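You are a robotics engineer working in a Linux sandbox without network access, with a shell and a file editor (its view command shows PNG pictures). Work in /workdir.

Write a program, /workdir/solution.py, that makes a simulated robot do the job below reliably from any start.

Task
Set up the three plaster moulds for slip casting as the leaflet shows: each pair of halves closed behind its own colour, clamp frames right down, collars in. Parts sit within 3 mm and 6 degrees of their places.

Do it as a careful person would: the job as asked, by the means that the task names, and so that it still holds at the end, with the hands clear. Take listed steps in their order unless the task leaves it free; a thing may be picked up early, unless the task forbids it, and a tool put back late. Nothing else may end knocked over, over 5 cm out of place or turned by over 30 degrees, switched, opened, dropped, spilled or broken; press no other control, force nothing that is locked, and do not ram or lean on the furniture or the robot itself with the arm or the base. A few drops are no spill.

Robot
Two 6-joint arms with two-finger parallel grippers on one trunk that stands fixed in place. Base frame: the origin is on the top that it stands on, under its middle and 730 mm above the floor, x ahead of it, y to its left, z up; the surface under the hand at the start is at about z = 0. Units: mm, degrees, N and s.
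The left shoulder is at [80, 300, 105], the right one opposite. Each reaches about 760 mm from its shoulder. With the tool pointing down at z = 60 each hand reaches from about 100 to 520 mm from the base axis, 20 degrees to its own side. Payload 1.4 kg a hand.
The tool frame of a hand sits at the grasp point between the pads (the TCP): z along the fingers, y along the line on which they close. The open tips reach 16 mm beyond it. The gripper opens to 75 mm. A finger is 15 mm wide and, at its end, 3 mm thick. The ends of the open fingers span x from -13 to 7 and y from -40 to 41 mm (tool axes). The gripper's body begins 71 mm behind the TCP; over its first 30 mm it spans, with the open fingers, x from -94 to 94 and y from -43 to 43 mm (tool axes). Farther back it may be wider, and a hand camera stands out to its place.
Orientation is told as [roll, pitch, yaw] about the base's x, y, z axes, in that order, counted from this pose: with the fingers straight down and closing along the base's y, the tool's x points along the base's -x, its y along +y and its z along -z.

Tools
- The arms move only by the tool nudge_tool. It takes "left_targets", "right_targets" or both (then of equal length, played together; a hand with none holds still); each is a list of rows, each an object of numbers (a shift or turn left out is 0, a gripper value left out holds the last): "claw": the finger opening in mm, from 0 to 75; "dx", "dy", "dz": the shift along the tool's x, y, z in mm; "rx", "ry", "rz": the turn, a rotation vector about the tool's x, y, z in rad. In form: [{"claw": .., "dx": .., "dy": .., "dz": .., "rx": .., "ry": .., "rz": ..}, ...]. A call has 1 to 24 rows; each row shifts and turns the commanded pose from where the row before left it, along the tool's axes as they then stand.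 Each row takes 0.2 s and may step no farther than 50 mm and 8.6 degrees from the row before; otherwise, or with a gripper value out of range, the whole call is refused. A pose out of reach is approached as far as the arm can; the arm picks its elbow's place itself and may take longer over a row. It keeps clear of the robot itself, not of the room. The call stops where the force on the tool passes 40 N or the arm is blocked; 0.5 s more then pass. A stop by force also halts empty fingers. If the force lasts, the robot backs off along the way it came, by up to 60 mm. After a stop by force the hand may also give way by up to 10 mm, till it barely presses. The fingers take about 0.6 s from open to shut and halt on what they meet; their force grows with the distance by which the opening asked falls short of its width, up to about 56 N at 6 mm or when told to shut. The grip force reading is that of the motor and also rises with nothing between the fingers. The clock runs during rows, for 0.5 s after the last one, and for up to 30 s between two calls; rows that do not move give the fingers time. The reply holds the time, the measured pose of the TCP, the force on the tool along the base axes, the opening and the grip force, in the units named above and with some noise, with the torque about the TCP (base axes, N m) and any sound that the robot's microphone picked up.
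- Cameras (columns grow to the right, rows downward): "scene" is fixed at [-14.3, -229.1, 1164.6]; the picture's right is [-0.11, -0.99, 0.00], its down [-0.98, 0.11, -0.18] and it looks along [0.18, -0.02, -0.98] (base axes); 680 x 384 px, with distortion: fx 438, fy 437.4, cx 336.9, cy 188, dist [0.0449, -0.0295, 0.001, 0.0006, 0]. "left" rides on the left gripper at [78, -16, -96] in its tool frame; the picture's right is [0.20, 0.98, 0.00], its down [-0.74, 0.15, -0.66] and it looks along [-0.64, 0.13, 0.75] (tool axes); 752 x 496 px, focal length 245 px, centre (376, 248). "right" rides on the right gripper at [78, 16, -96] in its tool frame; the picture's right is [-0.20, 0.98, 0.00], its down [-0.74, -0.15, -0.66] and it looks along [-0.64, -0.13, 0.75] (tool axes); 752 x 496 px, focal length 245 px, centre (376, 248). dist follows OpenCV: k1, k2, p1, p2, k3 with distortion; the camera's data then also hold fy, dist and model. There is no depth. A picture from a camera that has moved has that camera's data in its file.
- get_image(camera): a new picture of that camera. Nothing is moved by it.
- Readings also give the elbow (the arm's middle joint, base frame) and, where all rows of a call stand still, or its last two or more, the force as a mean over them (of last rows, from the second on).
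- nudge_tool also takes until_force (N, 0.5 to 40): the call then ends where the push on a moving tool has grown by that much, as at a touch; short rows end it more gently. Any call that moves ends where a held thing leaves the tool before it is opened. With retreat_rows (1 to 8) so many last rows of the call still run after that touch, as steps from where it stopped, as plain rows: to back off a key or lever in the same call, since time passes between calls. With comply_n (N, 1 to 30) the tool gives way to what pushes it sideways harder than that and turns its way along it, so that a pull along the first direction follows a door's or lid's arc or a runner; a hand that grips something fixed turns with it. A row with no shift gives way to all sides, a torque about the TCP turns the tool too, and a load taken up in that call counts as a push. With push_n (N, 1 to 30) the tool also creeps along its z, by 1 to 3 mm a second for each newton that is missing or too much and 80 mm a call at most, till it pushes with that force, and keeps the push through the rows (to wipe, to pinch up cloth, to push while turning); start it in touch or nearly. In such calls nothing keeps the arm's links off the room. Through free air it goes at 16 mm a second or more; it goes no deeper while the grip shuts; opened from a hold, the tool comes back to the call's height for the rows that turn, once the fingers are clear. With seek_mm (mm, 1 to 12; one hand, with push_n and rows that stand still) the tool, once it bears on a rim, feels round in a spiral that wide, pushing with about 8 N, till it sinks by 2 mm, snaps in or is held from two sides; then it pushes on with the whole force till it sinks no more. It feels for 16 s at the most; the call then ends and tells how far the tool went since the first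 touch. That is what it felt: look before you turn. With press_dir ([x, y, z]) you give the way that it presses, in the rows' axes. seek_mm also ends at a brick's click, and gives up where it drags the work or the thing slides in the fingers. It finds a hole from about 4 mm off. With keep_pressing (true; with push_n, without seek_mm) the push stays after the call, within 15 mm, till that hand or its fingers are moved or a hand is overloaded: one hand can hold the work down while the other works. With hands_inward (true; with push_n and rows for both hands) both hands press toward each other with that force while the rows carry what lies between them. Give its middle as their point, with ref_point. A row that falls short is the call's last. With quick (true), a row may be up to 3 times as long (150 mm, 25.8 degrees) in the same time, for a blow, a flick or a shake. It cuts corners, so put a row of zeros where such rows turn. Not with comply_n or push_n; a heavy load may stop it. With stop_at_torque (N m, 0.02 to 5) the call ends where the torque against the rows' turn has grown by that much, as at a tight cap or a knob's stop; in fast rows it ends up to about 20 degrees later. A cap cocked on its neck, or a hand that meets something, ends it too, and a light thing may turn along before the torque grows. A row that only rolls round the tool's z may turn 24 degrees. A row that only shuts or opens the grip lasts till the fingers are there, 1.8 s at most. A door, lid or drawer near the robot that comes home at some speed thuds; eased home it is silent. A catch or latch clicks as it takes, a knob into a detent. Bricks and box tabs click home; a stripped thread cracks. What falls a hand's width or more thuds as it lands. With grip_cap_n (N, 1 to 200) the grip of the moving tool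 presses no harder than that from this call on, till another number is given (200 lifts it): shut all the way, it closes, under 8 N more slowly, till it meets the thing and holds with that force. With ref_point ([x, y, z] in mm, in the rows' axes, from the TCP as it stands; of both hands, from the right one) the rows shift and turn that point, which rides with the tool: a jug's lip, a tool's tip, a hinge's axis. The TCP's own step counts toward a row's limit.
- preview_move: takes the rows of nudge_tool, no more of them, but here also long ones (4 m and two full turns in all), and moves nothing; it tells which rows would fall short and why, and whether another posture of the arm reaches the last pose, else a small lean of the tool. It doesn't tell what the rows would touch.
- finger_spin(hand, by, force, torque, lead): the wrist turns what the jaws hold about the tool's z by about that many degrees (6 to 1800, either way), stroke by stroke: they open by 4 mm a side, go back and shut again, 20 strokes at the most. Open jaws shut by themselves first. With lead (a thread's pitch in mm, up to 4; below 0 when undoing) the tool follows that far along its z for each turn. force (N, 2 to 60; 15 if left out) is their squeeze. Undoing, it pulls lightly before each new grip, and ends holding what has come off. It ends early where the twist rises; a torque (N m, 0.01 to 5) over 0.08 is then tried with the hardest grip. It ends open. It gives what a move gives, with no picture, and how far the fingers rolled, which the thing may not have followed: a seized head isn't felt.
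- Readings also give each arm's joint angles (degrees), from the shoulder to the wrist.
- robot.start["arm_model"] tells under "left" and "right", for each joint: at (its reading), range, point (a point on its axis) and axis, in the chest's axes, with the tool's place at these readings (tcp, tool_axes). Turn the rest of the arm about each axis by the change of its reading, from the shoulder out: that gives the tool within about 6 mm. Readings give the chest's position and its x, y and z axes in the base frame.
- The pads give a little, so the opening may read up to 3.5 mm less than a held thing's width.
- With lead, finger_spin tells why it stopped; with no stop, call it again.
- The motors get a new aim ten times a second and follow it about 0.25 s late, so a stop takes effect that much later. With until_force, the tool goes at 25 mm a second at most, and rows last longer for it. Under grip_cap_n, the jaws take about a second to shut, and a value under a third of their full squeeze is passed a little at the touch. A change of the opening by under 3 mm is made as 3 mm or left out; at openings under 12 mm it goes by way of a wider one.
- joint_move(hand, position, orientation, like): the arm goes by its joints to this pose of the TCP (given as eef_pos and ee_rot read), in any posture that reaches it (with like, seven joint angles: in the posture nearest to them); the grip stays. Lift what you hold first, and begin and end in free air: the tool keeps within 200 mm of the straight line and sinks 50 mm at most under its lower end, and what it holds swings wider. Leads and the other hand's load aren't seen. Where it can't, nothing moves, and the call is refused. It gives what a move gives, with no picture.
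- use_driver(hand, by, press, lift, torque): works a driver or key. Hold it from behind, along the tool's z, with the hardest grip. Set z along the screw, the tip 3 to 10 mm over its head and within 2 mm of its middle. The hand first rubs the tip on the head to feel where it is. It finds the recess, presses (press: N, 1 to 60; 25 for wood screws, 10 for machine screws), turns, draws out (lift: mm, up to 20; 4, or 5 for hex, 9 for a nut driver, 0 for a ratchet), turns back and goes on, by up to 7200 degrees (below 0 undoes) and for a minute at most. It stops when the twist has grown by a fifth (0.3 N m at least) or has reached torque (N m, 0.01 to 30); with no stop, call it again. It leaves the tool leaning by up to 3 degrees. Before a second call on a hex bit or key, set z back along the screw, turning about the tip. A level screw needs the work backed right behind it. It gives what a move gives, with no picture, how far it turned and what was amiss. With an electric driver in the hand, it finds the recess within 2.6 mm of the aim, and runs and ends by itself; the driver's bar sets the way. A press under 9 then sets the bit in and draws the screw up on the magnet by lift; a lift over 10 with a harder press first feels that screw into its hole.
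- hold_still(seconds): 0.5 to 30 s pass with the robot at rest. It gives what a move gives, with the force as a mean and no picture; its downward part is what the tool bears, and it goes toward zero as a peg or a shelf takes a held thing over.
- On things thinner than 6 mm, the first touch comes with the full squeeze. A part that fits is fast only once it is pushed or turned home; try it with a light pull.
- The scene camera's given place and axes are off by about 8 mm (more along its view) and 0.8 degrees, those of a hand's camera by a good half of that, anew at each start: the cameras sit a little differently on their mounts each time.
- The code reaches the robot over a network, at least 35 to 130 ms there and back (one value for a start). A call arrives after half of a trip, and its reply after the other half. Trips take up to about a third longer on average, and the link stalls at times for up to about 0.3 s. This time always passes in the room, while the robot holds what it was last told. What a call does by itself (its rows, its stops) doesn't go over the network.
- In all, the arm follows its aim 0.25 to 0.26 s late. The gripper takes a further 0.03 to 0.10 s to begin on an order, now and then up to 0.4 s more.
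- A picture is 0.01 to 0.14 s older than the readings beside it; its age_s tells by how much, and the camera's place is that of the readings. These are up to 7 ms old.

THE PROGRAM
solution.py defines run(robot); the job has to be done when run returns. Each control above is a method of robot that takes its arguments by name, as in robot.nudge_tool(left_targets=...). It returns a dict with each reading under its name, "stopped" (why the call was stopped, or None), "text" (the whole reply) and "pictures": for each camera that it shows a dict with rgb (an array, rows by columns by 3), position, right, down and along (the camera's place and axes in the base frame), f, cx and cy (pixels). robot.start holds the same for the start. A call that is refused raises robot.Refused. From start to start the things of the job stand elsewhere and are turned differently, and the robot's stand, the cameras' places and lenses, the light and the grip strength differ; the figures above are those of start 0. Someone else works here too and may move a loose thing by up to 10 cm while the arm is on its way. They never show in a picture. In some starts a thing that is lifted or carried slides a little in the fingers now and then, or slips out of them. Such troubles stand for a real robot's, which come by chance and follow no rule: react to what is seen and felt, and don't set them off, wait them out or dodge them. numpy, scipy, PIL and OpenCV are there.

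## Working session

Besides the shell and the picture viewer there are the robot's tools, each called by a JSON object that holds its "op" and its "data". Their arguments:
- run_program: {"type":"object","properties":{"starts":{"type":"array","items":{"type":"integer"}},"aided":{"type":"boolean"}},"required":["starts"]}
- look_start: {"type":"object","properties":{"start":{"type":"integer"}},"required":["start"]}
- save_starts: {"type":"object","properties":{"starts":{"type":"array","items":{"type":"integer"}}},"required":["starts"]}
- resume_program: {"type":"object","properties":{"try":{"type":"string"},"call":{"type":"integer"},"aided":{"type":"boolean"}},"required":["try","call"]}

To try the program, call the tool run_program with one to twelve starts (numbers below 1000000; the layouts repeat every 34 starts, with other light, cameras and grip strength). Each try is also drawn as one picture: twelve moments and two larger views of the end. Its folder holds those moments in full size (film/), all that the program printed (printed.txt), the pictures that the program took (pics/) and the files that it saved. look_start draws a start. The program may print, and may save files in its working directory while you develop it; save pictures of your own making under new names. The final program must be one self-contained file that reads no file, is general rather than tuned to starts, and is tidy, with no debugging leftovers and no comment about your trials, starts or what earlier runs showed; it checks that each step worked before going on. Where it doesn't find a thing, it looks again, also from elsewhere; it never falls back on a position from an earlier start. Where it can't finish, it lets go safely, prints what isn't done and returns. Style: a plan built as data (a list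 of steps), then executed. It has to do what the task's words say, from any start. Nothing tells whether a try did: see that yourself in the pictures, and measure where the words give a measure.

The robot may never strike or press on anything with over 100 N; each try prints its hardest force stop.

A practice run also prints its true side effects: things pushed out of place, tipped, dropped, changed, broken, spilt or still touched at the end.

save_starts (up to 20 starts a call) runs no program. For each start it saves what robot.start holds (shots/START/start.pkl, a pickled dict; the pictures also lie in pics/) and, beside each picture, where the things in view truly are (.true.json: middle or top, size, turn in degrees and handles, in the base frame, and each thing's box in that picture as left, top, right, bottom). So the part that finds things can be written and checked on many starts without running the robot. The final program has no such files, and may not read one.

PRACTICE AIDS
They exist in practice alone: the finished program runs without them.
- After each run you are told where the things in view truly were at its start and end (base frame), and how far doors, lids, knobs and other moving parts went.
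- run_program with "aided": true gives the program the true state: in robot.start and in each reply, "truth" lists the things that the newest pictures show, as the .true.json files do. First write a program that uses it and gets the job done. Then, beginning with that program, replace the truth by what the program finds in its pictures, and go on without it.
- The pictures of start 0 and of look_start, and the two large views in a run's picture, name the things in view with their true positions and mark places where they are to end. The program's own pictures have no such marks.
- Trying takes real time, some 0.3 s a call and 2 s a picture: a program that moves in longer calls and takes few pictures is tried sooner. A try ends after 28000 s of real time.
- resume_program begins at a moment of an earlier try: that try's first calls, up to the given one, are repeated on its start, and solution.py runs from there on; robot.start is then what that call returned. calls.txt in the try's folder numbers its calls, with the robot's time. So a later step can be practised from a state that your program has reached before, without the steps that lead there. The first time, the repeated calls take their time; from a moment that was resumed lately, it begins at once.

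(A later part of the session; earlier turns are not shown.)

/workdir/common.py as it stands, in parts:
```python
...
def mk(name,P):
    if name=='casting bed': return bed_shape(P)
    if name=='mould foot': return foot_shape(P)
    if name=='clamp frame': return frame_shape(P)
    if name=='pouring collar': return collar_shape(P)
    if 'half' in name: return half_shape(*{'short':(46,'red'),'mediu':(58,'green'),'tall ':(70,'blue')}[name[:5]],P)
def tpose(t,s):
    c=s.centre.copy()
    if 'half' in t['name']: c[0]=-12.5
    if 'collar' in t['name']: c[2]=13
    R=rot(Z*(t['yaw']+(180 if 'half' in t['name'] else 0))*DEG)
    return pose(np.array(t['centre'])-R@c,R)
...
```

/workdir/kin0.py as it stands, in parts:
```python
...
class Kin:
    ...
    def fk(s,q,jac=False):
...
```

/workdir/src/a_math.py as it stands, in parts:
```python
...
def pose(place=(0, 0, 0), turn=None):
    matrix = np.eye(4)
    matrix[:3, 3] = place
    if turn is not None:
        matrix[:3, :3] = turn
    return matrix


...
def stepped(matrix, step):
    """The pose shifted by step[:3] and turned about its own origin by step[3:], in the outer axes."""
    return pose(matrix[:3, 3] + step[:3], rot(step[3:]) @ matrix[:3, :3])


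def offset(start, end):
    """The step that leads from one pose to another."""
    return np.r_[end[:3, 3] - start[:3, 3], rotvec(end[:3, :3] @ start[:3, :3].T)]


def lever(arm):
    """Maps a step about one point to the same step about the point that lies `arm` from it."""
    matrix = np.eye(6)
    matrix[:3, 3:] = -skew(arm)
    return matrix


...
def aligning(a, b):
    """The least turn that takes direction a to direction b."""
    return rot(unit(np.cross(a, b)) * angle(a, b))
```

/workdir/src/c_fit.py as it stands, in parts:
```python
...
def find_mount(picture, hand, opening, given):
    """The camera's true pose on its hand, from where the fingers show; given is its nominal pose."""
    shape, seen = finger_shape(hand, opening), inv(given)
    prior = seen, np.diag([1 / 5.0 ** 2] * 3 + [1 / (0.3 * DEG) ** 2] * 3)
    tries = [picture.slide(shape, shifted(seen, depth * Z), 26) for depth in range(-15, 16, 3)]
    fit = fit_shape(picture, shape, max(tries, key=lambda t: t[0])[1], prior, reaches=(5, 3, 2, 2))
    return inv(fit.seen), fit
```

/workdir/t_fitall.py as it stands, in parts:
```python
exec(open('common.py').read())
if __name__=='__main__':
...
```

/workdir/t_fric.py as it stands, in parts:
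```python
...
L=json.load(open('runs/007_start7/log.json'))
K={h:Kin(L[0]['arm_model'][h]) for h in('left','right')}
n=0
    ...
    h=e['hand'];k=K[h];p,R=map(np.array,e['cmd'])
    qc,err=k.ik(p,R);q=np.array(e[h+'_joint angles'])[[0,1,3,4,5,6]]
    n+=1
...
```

View /workdir/v/a.png

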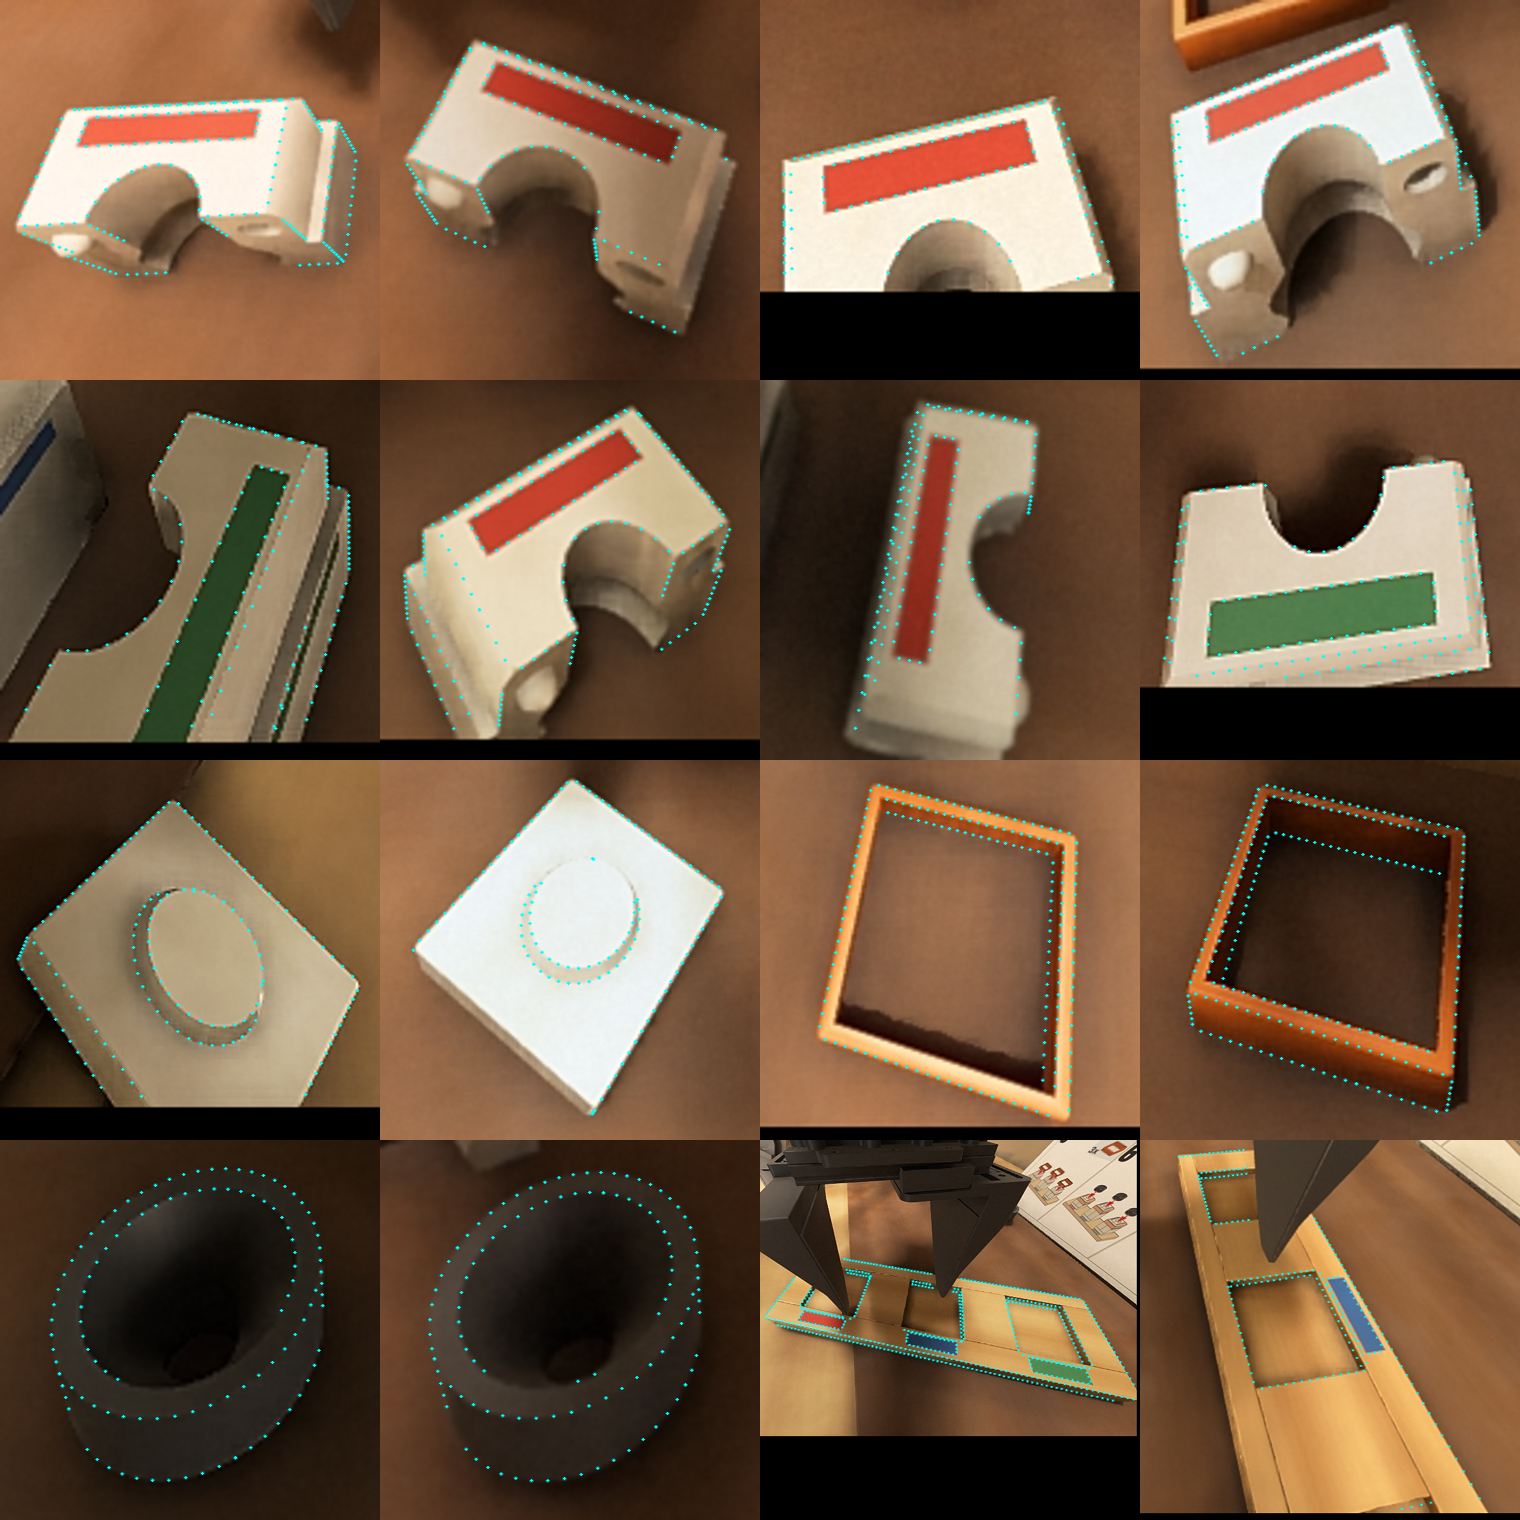

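```bash
cd /workdir
cat > t_kin.py <<'E'
exec(open('common.py').read())
from kin0 import Kin
D=pickle.load(open('obs.pkl','rb'));res={}
for st,d in D.items():
    obs=[o for o in d['obs'] if o['fit']['support']>(0.7) and o['fit']['length']>60]
    fs=sorted({o['f'] for o in obs});th=d['th'];sh=[mk(t['name'],P) for t in th]
    O=[tpose(t,s) for t,s in zip(th,sh)];O0=list(O);first={o['f']:o for o in obs}
    C=[first[f]['tool']@first[f]['mount'] for f in fs];C0=list(C);n=len(O)
    for it in range(12):
        N=6*(n+len(fs));H=np.zeros((N,N));b=np.zeros(N)
        for j in range(n):
            tl=th[j]['tilt']>0
            W=np.diag([1/3**2]*3+[1/(15*DEG)**2]*2+[1/(5*DEG)**2]) if tl else np.diag([1/.35**2]*2+[1/.15**2]+[1/(.1*DEG)**2]*2+[1/(.35*DEG)**2])
            if 'collar' in th[j]['name']: W[2,2]=1/.3**2
            H[6*j:6*j+6,6*j:6*j+6]+=W;b[6*j:6*j+6]+=W@offset(O[j],O0[j])
        for i in range(len(fs)):
            k=6*(n+i);W=np.diag([1/20**2]*3+[1/(5*DEG)**2]*3);H[k:k+6,k:k+6]+=W;b[k:k+6]+=W@offset(C[i],C0[i])
        chi=[]
        for o in obs:
            i=fs.index(o['f']);j=o['j'];pred=inv(C[i])@O[j];R=np.kron(np.eye(2),C[i][:3,:3].T)
            m=o['fit']['seen']
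            if 'collar' in o['name']: m=pose(m[:3,3],aligning(pred[:3,2],m[:3,2])@pred[:3,:3])
            r=offset(pred,m);J=np.zeros((6,N));J[:,6*j:6*j+6]=R;J[:,6*(n+i):6*(n+i)+6]=-R@lever(O[j][:3,3]-C[i][:3,3])
            W=o['fit']['info'];c=r@W@r;chi.append(c);W=W/(1+c/(3000 if it<3 else 30))
            H+=J.T@W@J;b+=J.T@W@r
        x=np.linalg.solve(H,b);O=[stepped(O[j],x[6*j:6*j+6]) for j in range(n)];C=[stepped(C[i],x[6*(n+i):6*(n+i)+6]) for i in range(len(fs))]
    Cov=np.linalg.inv(H);print(st,'chi',np.percentile(chi,[25,50,75,90,97]))
    for i,f in enumerate(fs):
        o=first[f];h=o['h'];k=Kin(d['s0']['arm_model'][h]);q=np.radians(np.array(o['e'][h+'_joint angles'])[[0,1,3,4,5,6]])
        true=C[i]@inv(o['mount']);e=offset(o['tool'],true);cv=Cov[6*(n+i):6*(n+i)+6,6*(n+i):6*(n+i)+6];L=lever(true[:3,3]-C[i][:3,3]);cv=L@cv@L.T
        p,R,J,_=k.fk(q,True);Re=o['tool'][:3,:3]
        res.setdefault((st,h),[]).append(dict(q=q,e=e,cov=cv,J=J,tool=o['tool'],true=true,ent=o['e'],fk=pose(p,R)))
        if st==9 and np.sqrt(np.trace(cv[:3,:3]))<1.5: print(h[0],np.degrees(q).round().astype(int),e[:3].round(1),(e[3:]/DEG).round(1),'tool',(Re.T@e[:3]).round(1),(Re.T@e[3:]/DEG).round(1),'dq',(np.linalg.solve(J,e)/DEG).round(1))
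pickle.dump(res,open('kinres.pkl','wb'))
E
export OMP_NUM_THREADS=1 OPENBLAS_NUM_THREADS=1; python3 t_fitall.py >/dev/null; python3 t_kin.py
```

```text
11 chi [  0.77   3.19   6.54  10.91 260.17]
23 chi [  1.1    2.78   8.03  33.09 116.91]
6 chi [ 0.82  2.71  5.88 12.39 93.48]
9 chi [  1.9    4.37  10.87  40.25 246.74]
r [  4 -10 103  53  92   3] [-1.4 -2.5  4.4] [ 0.6 -1.2  0.5] tool [-1.4 -2.5 -4.4] [-0.8 -1.2 -0. ] dq [-1.  -1.2  0.5 -0.5 -1.3 -0.9]
r [  4 -10 103  53  92   3] [-1.4 -0.9  4.1] [ 0.2 -1.2  0.1] tool [-1.2 -0.8 -4.2] [-0.2 -1.2 -0. ] dq [-0.3 -1.2  0.5 -0.5 -0.3 -0.3]
r [  4 -10 103  53  92   3] [-1.3 -0.9  4.2] [ 0.2 -1.2  0.1] tool [-1.3 -0.9 -4.2] [-0.2 -1.2 -0. ] dq [-0.3 -1.2  0.5 -0.5 -0.3 -0.3]
r [  4 -10 103  53  92   3] [-1.4 -0.9  4.1] [ 0.2 -1.2  0.1] tool [-1.2 -0.9 -4.2] [-0.2 -1.2 -0. ] dq [-0.3 -1.2  0.5 -0.5 -0.3 -0.3]
r [  4 -10 103  53  92   3] [-1.4 -0.9  4.1] [ 0.2 -1.2  0.1] tool [-1.1 -0.9 -4.2] [-0.2 -1.2 -0. ] dq [-0.3 -1.2  0.5 -0.5 -0.3 -0.3]
r [ 0 15 84 80 90  0] [ 0.7 -0.2 -1.3] [ 0.5 -1.9  0.7] tool [-0.7 -0.2  1.4] [-0.5 -1.9 -0.7] dq [-0.2 -1.6  2.1 -2.3 -0.4 -0.9]
r [  6  14  86  80  90 -42] [-0.  -0.4  0.6] [ 0.3 -1.5 -0.2] tool [ 0.3 -0.3 -0.6] [ 0.9 -1.2  0.2] dq [-0.2 -1.4  1.4 -1.5 -0.2 -0. ]
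r [  8   6  95  80  90 -90] [-1.6 -0.6  0.6] [ 1.1 -1.8 -0. ] tool [ 0.3  1.6 -0.6] [ 1.9 -0.8  0. ] dq [-0.5 -2.1  2.  -1.8 -0.8 -0.5]
r [-17  10  93  78  90  31] [-0.7 -2.3 -0.3] [-0.  -1.5  0.6] tool [-1.2 -2.   0.3] [-1.1 -1.  -0.6] dq [-0.6 -1.2  1.3 -1.5 -0.4 -1.2]
r [-21   4 100  77  90  77] [-1.6 -3.3  0.8] [ 0.2 -1.6  0.4] tool [-3.5 -1.1 -0.8] [-1.5  0.4 -0.4] dq [-1.2 -1.3  1.2 -1.3 -0.7 -1.6]
r [-25   1 103  77  90  36] [-0.4 -2.9 -0.3] [ 0.1 -1.5  0.1] tool [-2.4 -1.8  0.4] [-1.3 -0.7 -0.1] dq [-1.  -1.   0.9 -1.3 -0.7 -1.1]
r [  6  -6 109  77  90  36] [ 0.2 -0.4 -0.3] [ 0.2 -1.7  0.2] tool [-0.4 -0.3  0.3] [-0.9 -1.4 -0.2] dq [-0.1 -1.5  1.1 -1.3  0.  -0.3]
r [ 4 10 92 60 92  5] [-0.9  1.1  2.6] [ 0.2 -1.2  0.1] tool [-0.   1.1 -2.8] [-0.2 -1.2 -0. ] dq [ 0.1 -1.3  1.1 -1.1 -0.1  0.1]
r [ 10  14  86  57  83 -17] [ 0.  -0.7  3.2] [ 0.1 -1.2 -0.1] tool [-1.  -0.7 -3. ] [ 0.5 -1.1 -0.1] dq [-0.  -1.1  1.  -1.   0.2  0. ]
r [ 26  22  80  85  94 -32] [ 0.4  3.4 -1. ] [ 0.9 -1.7 -0.1] tool [-3.2  1.4  0.5] [ 1.  -1.6  0.3] dq [ 0.4 -1.3  1.6 -2.1 -0.1  0.5]
r [ 39  20  83  79  91 -40] [-1.1  3.5 -0.6] [ 0.3 -1.2  0. ] tool [-3.2  1.7  0.5] [ 1.1 -0.5  0. ] dq [ 0.8 -0.8  1.1 -1.4  0.5  0.8]
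r [ 49  27  78  75  90 -12] [-1.3  4.  -1. ] [ 0.4 -1.1  0.2] tool [-2.8  3.1  0.9] [ 0.8 -0.9 -0.2] dq [ 0.8 -0.5  0.8 -1.3  0.6  0.6]
r [ 61  21  91  70  90 -27] [-2.6  3.3 -2.1] [ 0.4 -0.9 -0.1] tool [-3.3  2.6  2.1] [ 0.9 -0.4  0.2] dq [ 0.9 -0.3  0.8 -1.3  0.6  1. ]
r [ 57  -5 114  52  89  -5] [-2.8  3.2  0.2] [ 0.4 -1.1  0.7] tool [-1.4  4.   0.3] [ 0.5 -0.8 -0.9] dq [ 1.3 -0.6  0.6 -0.9  0.8  0.3]
r [31  7 99 77 72 -9] [ 0.   3.4 -1.7] [ 0.3 -1.9  0.3] tool [-2.2  1.9  2.4] [ 0.9 -1.5 -0.8] dq [ 1.  -1.2  1.2 -2.   0.6  0.7]
r [ 21   8  97  81 107  20] [ 0.4  3.1 -0.9] [ 0.9 -1.3  0.4] tool [-0.5  3.2 -0.2] [-0.9 -1.4  0. ] dq [ 0.4 -1.1  1.  -1.4 -0.3 -0. ]
r [ 4 -5 96 62 93  4] [-2.2 -1.4  4. ] [ 0.4 -1.   0.4] tool [ 0.1 -1.5 -4.5] [-0.6 -1.  -0.2] dq [-0.5 -1.3  0.5 -0.3 -0.7 -0.7]
r [ 0 25 73 80 90  0] [ 1.3 -1.6  0.5] [ 1.  -1.6  0.6] tool [-1.3 -1.6 -0.5] [-1.  -1.6 -0.5] dq [-0.6 -1.3  1.5 -1.8 -1.  -1.1]
l [  4 -10 103  53  92   3] [0.5 1.2 9.6] [ 0.4 -3.8 -1.7] tool [-5.9  1.2 -7.6] [ 0.6 -3.8  1.6] dq [-0.3 -2.9  1.7 -2.6 -0.6 -1.9]
l [  4 -10 103  53  92   3] [0.5 0.9 9.6] [ 0.4 -3.8 -1.6] tool [-5.8  0.9 -7.7] [ 0.6 -3.8  1.6] dq [-0.2 -2.9  1.7 -2.6 -0.5 -1.9]
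l [  4 -10 103  53  92   3] [0.4 0.9 9.6] [ 0.4 -3.8 -1.7] tool [-5.8  0.8 -7.7] [ 0.6 -3.8  1.6] dq [-0.2 -2.9  1.7 -2.5 -0.5 -1.9]
l [  4 -10 103  53  92   3] [0.4 0.8 9.5] [ 0.4 -3.8 -1.7] tool [-5.7  0.8 -7.6] [ 0.6 -3.8  1.6] dq [-0.2 -2.9  1.7 -2.6 -0.5 -1.9]
l [  4 -10 103  53  92   3] [0.4 0.7 9.6] [ 0.4 -3.8 -1.7] tool [-5.7  0.7 -7.7] [ 0.6 -3.8  1.6] dq [-0.1 -2.9  1.7 -2.6 -0.5 -1.9]
l [ 0 15 84 79 90  0] [ 2.6  1.  -0.1] [-0.6 -4.3 -2. ] tool [-2.6  1.   0.1] [ 0.7 -4.3  1.9] dq [-0.3 -3.5  3.8 -4.6 -0.7 -2.2]
l [  6  14  86  80  90 -42] [ 3.2 -1.6 -0.2] [-0.9 -3.8 -1.3] tool [-3.3  1.3  0.2] [-2.2 -3.2  1.3] dq [ 0.1 -3.   3.3 -4.1 -0.6 -1.3]
l [  8   6  95  80  90 -90] [ 2.1 -3.2  1.8] [-1.4 -3.4 -1.6] tool [-2.9  2.5 -1.9] [-3.6 -0.8  1.6] dq [ 0.1 -3.   2.7 -3.3 -0.9 -1.5]
l [-17  10  93  78  91  31] [0.3 6.2 0. ] [ 0.6 -3.9 -2.3] tool [-4.8  3.9 -0. ] [ 2.5 -3.   2.3] dq [-1.1 -2.9  2.9 -3.8 -0.5 -3.4]
l [-21   3 100  77  90  76] [-1.6  6.2  1.6] [ 0.7 -3.7 -2.4] tool [-6.4  0.7 -1.6] [ 3.8 -0.2  2.3] dq [-1.5 -2.9  2.6 -3.4 -0.6 -3.9]
l [-26   0 103  77  90  35] [ 0.1  8.1 -0.3] [ 0.9 -3.8 -1.9] tool [-7.1  3.9  0.3] [ 2.9 -2.6  1.8] dq [-1.8 -2.5  2.1 -3.4 -0.8 -3.7]
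l [  7  -6 109  77  90  36] [ 6.1 -1.5 -2.7] [ 0.6 -3.5 -0.6] tool [-4.6 -4.3  2.7] [ 1.2 -3.3  0.6] dq [ 1.  -1.6  1.5 -3.2  1.   0.3]
l [ 4  9 93 59 91  4] [ 1.1 -0.3  4.8] [-0.1 -3.7 -1.9] tool [-2.6 -0.3 -4.2] [ 0.8 -3.7  1.7] dq [ 0.  -3.2  3.2 -3.8 -0.5 -1.8]
l [ 26  22  80  85  94 -33] [ 0.9 -7.  -3.4] [-2.6 -3.6 -1.4] tool [-6.9 -2.8  2.4] [-1.9 -4.   1.1] dq [ 0.8 -3.5  4.4 -5.3 -0.6 -0.7]
l [ 38  20  83  78  91 -40] [ -2.  -10.2   0.4] [-2.  -2.9 -1.6] tool [-9.6 -3.9 -0.6] [-2.5 -2.5  1.6] dq [ 1.7 -2.5  2.8 -3.8  0.3  0.1]
l [31  6 99 76 72 -9] [ 0.5 -7.7 -1.5] [-2.3 -4.4 -1.6] tool [-5.3 -4.8  3.3] [-1.  -4.1  3.1] dq [ 1.6 -3.2  2.8 -4.6  0.2  0. ]
l [ 21   8  97  82 107  20] [ 1.9 -5.8 -3.8] [-1.7 -3.1 -1.9] tool [-2.  -6.7  1.8] [ 1.7 -3.6  0.8] dq [ 1.  -2.6  2.8 -4.  -0.4 -0.9]
l [ 4 -5 96 62 93  4] [0.5 0.3 7.6] [ 0.3 -3.6 -1.8] tool [-3.9  0.4 -6.5] [ 0.6 -3.6  1.7] dq [ 0.  -2.9  1.9 -2.7 -0.3 -1.8]
l [ 0 25 74 80 90  0] [ 2.8  1.  -1.1] [-0.4 -4.1 -1.9] tool [-2.8  1.   1.1] [ 0.4 -4.1  1.9] dq [-0.1 -3.6  4.7 -5.3 -0.4 -2. ]
```

```bash
cd /workdir && ls && wc -l src/*.py && cat src/a_math.py src/b_shapes.py
```

```text
P.json
common.py
dev.py
fingerV.npy
head0.py
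kin0.py
kinres.pkl
mont.py
obs.pkl
pics
reach.py
runs
sheet.py
shots
solution.py
src
start0
t_finger.py
t_finger2.py
t_fitall.py
t_fric.py
t_kin.py
t_params.py
t_shape.py
tab.py
v
   93 src/a_math.py
  179 src/b_shapes.py
  192 src/c_fit.py
  464 total
"""Sets up three plaster moulds on the casting bed, in the leaflet's order.

The hand cameras find every part by fitting its known shape to the edges in their
pictures. The same fits tell where the hands truly are, so each grasp and each
placement is steered by sight and checked by sight afterwards.
Units are mm and radians; a pose is a 4 x 4 matrix.
"""
import itertools
import math
from dataclasses import dataclass, field

import cv2
import numpy as np
from scipy.spatial import ConvexHull
from scipy.spatial.transform import Rotation

DEG = math.pi / 180
X, Y, Z = np.eye(3)
TOOL_DOWN = np.diag([-1.0, 1.0, -1.0])
HANDS = ("left", "right")


# ---------------------------------------------------------------- poses

def norm(v):
    return float(np.linalg.norm(v))


def unit(v):
    v = np.asarray(v, float)
    return v / np.maximum(np.linalg.norm(v, axis=-1, keepdims=True), 1e-12)


def skew(v):
    return np.array([[0, -v[2], v[1]], [v[2], 0, -v[0]], [-v[1], v[0], 0.0]])


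def rot(vector):
    return cv2.Rodrigues(np.asarray(vector, float))[0]


def rotvec(matrix):
    v = np.array([matrix[2, 1] - matrix[1, 2], matrix[0, 2] - matrix[2, 0], matrix[1, 0] - matrix[0, 1]]) / 2
    sine, cosine = math.sqrt(v @ v), (matrix[0, 0] + matrix[1, 1] + matrix[2, 2] - 1) / 2
    if cosine < -0.99:
        return Rotation.from_matrix(matrix[:3, :3]).as_rotvec()
    return v * (math.atan2(sine, cosine) / sine) if sine > 1e-12 else v


def pose(place=(0, 0, 0), turn=None):
    matrix = np.eye(4)
    matrix[:3, 3] = place
    if turn is not None:
        matrix[:3, :3] = turn
    return matrix


def inv(matrix):
    return pose(-matrix[:3, :3].T @ matrix[:3, 3], matrix[:3, :3].T)


def apply(matrix, points):
    return np.asarray(points, float) @ matrix[:3, :3].T + matrix[:3, 3]


def shifted(matrix, by):
    return pose(matrix[:3, 3] + by, matrix[:3, :3])


def stepped(matrix, step):
    """The pose shifted by step[:3] and turned about its own origin by step[3:], in the outer axes."""
    return pose(matrix[:3, 3] + step[:3], rot(step[3:]) @ matrix[:3, :3])


def offset(start, end):
    """The step that leads from one pose to another."""
    return np.r_[end[:3, 3] - start[:3, 3], rotvec(end[:3, :3] @ start[:3, :3].T)]


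def lever(arm):
    """Maps a step about one point to the same step about the point that lies `arm` from it."""
    matrix = np.eye(6)
    matrix[:3, 3:] = -skew(arm)
    return matrix


def angle(a, b):
    return math.acos(max(-1.0, min(1.0, float(unit(a) @ unit(b)))))


def aligning(a, b):
    """The least turn that takes direction a to direction b."""
    return rot(unit(np.cross(a, b)) * angle(a, b))


# ---------------------------------------------------------------- shapes

def box(x, y, z):
    return np.array(list(itertools.product(x, y, z)), float)


def drum(levels, sides=12):
    """Corners of a round body, given as (radius, height) pairs."""
    turns = np.arange(sides) * 2 * math.pi / sides
    return np.array([(r * math.cos(t), r * math.sin(t), z) for r, z in levels for t in turns])


def hull(corners):
    """The planes (outward normal, offset) of a convex body."""
    return np.unique(np.round(ConvexHull(corners).equations, 4) + 0.0, axis=0)


class Shape:
    """A rigid thing: convex solids that hide and collide, and points along the edges that show."""

    def __init__(self, spacing=2.5):
        self.spacing = spacing
        self.corners, self.planes, self.rows, self.patches, self.barrels = [], [], [], [], []

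    def solid(self, corners):
        self.corners.append(np.asarray(corners, float))
        self.planes.append(hull(corners))

    def line(self, a, b, face, other, weight=1.0):
        """An edge between two faces with the given outward normals."""
        a, b = np.asarray(a, float), np.asarray(b, float)
        count = max(2, round(norm(b - a) / self.spacing))
        for t in (np.arange(count) + 0.8) / (count + 0.6):
            self.rows.append(np.r_[a + t * (b - a), unit(b - a), unit(face), unit(other), weight])

    def loop(self, corners, face, others=None, weight=1.0):
        for i, a in enumerate(corners):
            self.line(a, corners[(i + 1) % len(corners)], face, face if others is None else others[i], weight)

    def square(self, x, y, z, face, outward=1, weight=1.0):
        """A level rectangle whose edges lead on to upright faces."""
        corners = [(x[0], y[0], z), (x[1], y[0], z), (x[1], y[1], z), (x[0], y[1], z)]
        self.loop(corners, face, [outward * n for n in (-Y, X, Y, -X)], weight)

    def arc(self, radius, z, face, wall, span=(0, 2 * math.pi), weight=1.0):
        """A level arc; its wall's normal is given as (outward, upward)."""
        count = max(4, round(radius * (span[1] - span[0]) / self.spacing))
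        for t in span[0] + (np.arange(count) + 0.5) / count * (span[1] - span[0]):
            out = np.array([math.cos(t), math.sin(t), 0])
            self.rows.append(np.r_[radius * out + z * Z, np.cross(Z, out), face,
                                   unit(wall[0] * out + wall[1] * Z), weight])

    def patch(self, colour, centre, u, v, outlined=False):
        """A rectangle of one colour that faces along u x v."""
        centre, u, v = (np.asarray(a, float) for a in (centre, u, v))
        face = unit(np.cross(u, v))
        for a, b in itertools.product(*(np.linspace(-0.6, 0.6, 1 + int(norm(w) / 3.5)) if norm(w) >= 3.5 else [0]
                                        for w in (u, v))):
            self.patches.append((colour, centre + a * u + b * v, face, outlined))
        if outlined:
            self.loop([centre - u - v, centre + u - v, centre + u + v, centre - u + v], face, weight=1.5)

    def finish(self):
        rows = np.array(self.rows).reshape(-1, 13)
        self.points, self.tangents, self.faces, self.others = (rows[:, i:i + 3] for i in (0, 3, 6, 9))
        self.weights = rows[:, 12]
        self.outline = np.vstack(self.corners)
        self.centre = (self.outline.min(0) + self.outline.max(0)) / 2
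        self.radius = float(np.linalg.norm(self.outline - self.centre, axis=1).max())
        return self


def half_shape(height, colour, P):
    """Origin under the middle of the parting face; x points out of that face."""
    s = Shape()
    step, neck, u, top = height - P['hs'], P['rn'], P['u'], P['top']
    bevel = height - P['ch']
    s.solid(box((-28, 0), (-28, 28), (0, step)))
    s.solid(np.vstack([box((-u, 0), (-u, u), (step, bevel)), box((-top, 0), (-top, top), (height,))]))
    for half, z, face in ((28, 0, -Z), (28, step, Z), (top, height, Z)):
        s.line((-half, -half, z), (-half, half, z), face, -X)
        for side in (-1, 1):
            s.line((-half, side * half, z), (0, side * half, z), face, side * Y)
            inner = {0: P['rb'], step: u, height: neck}[z]
            if z != step:
                s.line((0, side * inner, z), (0, side * half, z), face, X)
    s.line((-u, -u, bevel), (-u, u, bevel), Z, -X, weight=-1)
    for side in (-1, 1):
        s.line((-u, side * u, bevel), (0, side * u, bevel), Z, side * Y, weight=-1)
        for half, z in ((28, (0, step)), (u, (step, bevel))):
            s.line((-half, side * half, z[0]), (-half, side * half, z[1]), -X, side * Y)
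            s.line((0, side * half, z[0]), (0, side * half, z[1]), X, side * Y)
        s.line((0, side * neck, height - 16), (0, side * neck, height), X, -side * Y)
    s.arc(neck, height, Z, (-1, 0), (math.pi / 2, 3 * math.pi / 2))
    s.patch(colour, (P['sx'], 0, height), P['sw'] * X, P['sl'] * Y, True)
    s.patch(colour, (-28, 0, step - P['bz']), P['bw'] * Z, P['bl'] * Y, True)
    return s.finish()


def foot_shape(P):
    s = Shape()
    s.solid(box((-28, 28), (-28, 28), (0, P['fh'])))
    s.solid(drum([(P['r0'], P['fh']), (P['r1'], 23)]))
    s.square((-28, 28), (-28, 28), P['fh'], Z)
    s.square((-28, 28), (-28, 28), 0, -Z)
    for x, y in itertools.product((-1, 1), (-1, 1)):
        s.line((28 * x, 28 * y, 0), (28 * x, 28 * y, P['fh']), x * X, y * Y)
    s.arc(P['r1'], 23, Z, (5, 2))
    s.arc(P['r0'], P['fh'], Z, (5, 2))
    return s.finish()


def frame_shape(P):
    s = Shape()
    i = P['fi']
    for side in (-1, 1):
        s.solid(box((side * i, side * 29), (-29, 29), (0, 16)))
        s.solid(box((-29, 29), (side * i, side * 29), (0, 16)))
    for z, face in ((0, -Z), (16, Z)):
        s.square((-29, 29), (-29, 29), z, face)
        s.square((-i, i), (-i, i), z, face, -1)
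    for x, y in itertools.product((-1, 1), (-1, 1)):
        s.line((29 * x, 29 * y, 0), (29 * x, 29 * y, 16), x * X, y * Y)
    return s.finish()


def collar_shape(P):
    s = Shape()
    s.solid(drum([(21, P['cz']), (21, 26)], 20))
    s.arc(21, 26, Z, (1, 0))
    s.arc(P['ci'], 26, Z, (-1, 0.6))
    s.arc(21, P['cz'], -Z, (1, 0))
    s.barrels.append((21, P['cz'], 26))
    return s.finish()


def bed_shape(P):
    """Origin under the middle; x runs from the red pocket to the green one, the marks lie toward -y."""
    s = Shape(4.0)
    w, d, pitch, fl = P['pw'], P['pd'], P['pitch'], P['fl']
    s.solid(box((-160, 160), (-45, 45), (0, fl)))
    for side in (-1, 1):
        s.solid(box((-160, 160), (side * d, side * 45), (fl, 18)))
        s.solid(box((side * w, side * (pitch - w)), (-d, d), (fl, 18)))
        s.solid(box((side * (pitch + w), side * 160), (-d, d), (fl, 18)))
    s.square((-160, 160), (-45, 45), 18, Z)
    s.square((-160, 160), (-45, 45), 0, -Z)
    for x, colour in zip((-pitch, 0, pitch), ("red", "blue", "green")):
        s.square((x - w, x + w), (-d, d), 18, Z, -1)
        s.square((x - w, x + w), (-d, d), fl, Z, -1, weight=0.3)
        s.patch(colour, (x, P['my'], 18), P['ml'] * X, P['mw'] * Y, True)
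    return s.finish()


def finger_shape(hand, opening):
    """The fingers' edges that stand out against the scene in the hand's own camera (tool axes)."""
    s = Shape(2.0)
    s.corners.append(box((0,), (0,), (0,)))
    lines = [((7.2, 25.2, -54.5), (7.3, 7.55, -12.7)), ((7.3, 7.55, -12.7), (7.3, 2.7, 14.2)),
             ((4, 0.2, 14.8), (-5, -0.4, 14.0)), ((-5, -0.4, 14.0), (-45, 2.0, -30.7))]
    heel = [((-30, 24.9, -62.7), (7.3, 25.1, -62.6)), ((7.3, 25.1, -62.6), (7.2, 25.2, -54.8))]
    for side in (-1, 1):
        for ends in lines + (heel if (side > 0) == (hand == "right") else []):
            s.line(*((x, side * (y + opening / 2), z) for x, y, z in ends), X - Z, X - Z)
    return s.finish()


def gripper_solids(opening):
    """Convex pieces of the fingers and of the gripper's body (tool axes)."""
    sections = [(16, -6, 2.6), (-12.7, -30, 7.6), (-36, -50, 17.5), (-55, -75, 25.3), (-64, -92, 25.3),
                (-80, -92, 25.3)]
    solids = []
    for side in (-1, 1):
        for pair in zip(sections, sections[1:]):
            solids.append(np.vstack([box((back, 7.4), (side * opening / 2, side * (opening / 2 + thick)), (z,))
                                     for z, back, thick in pair]))
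    return solids + [box((-85, 8), (-46, 46), (-106, -70))]
```

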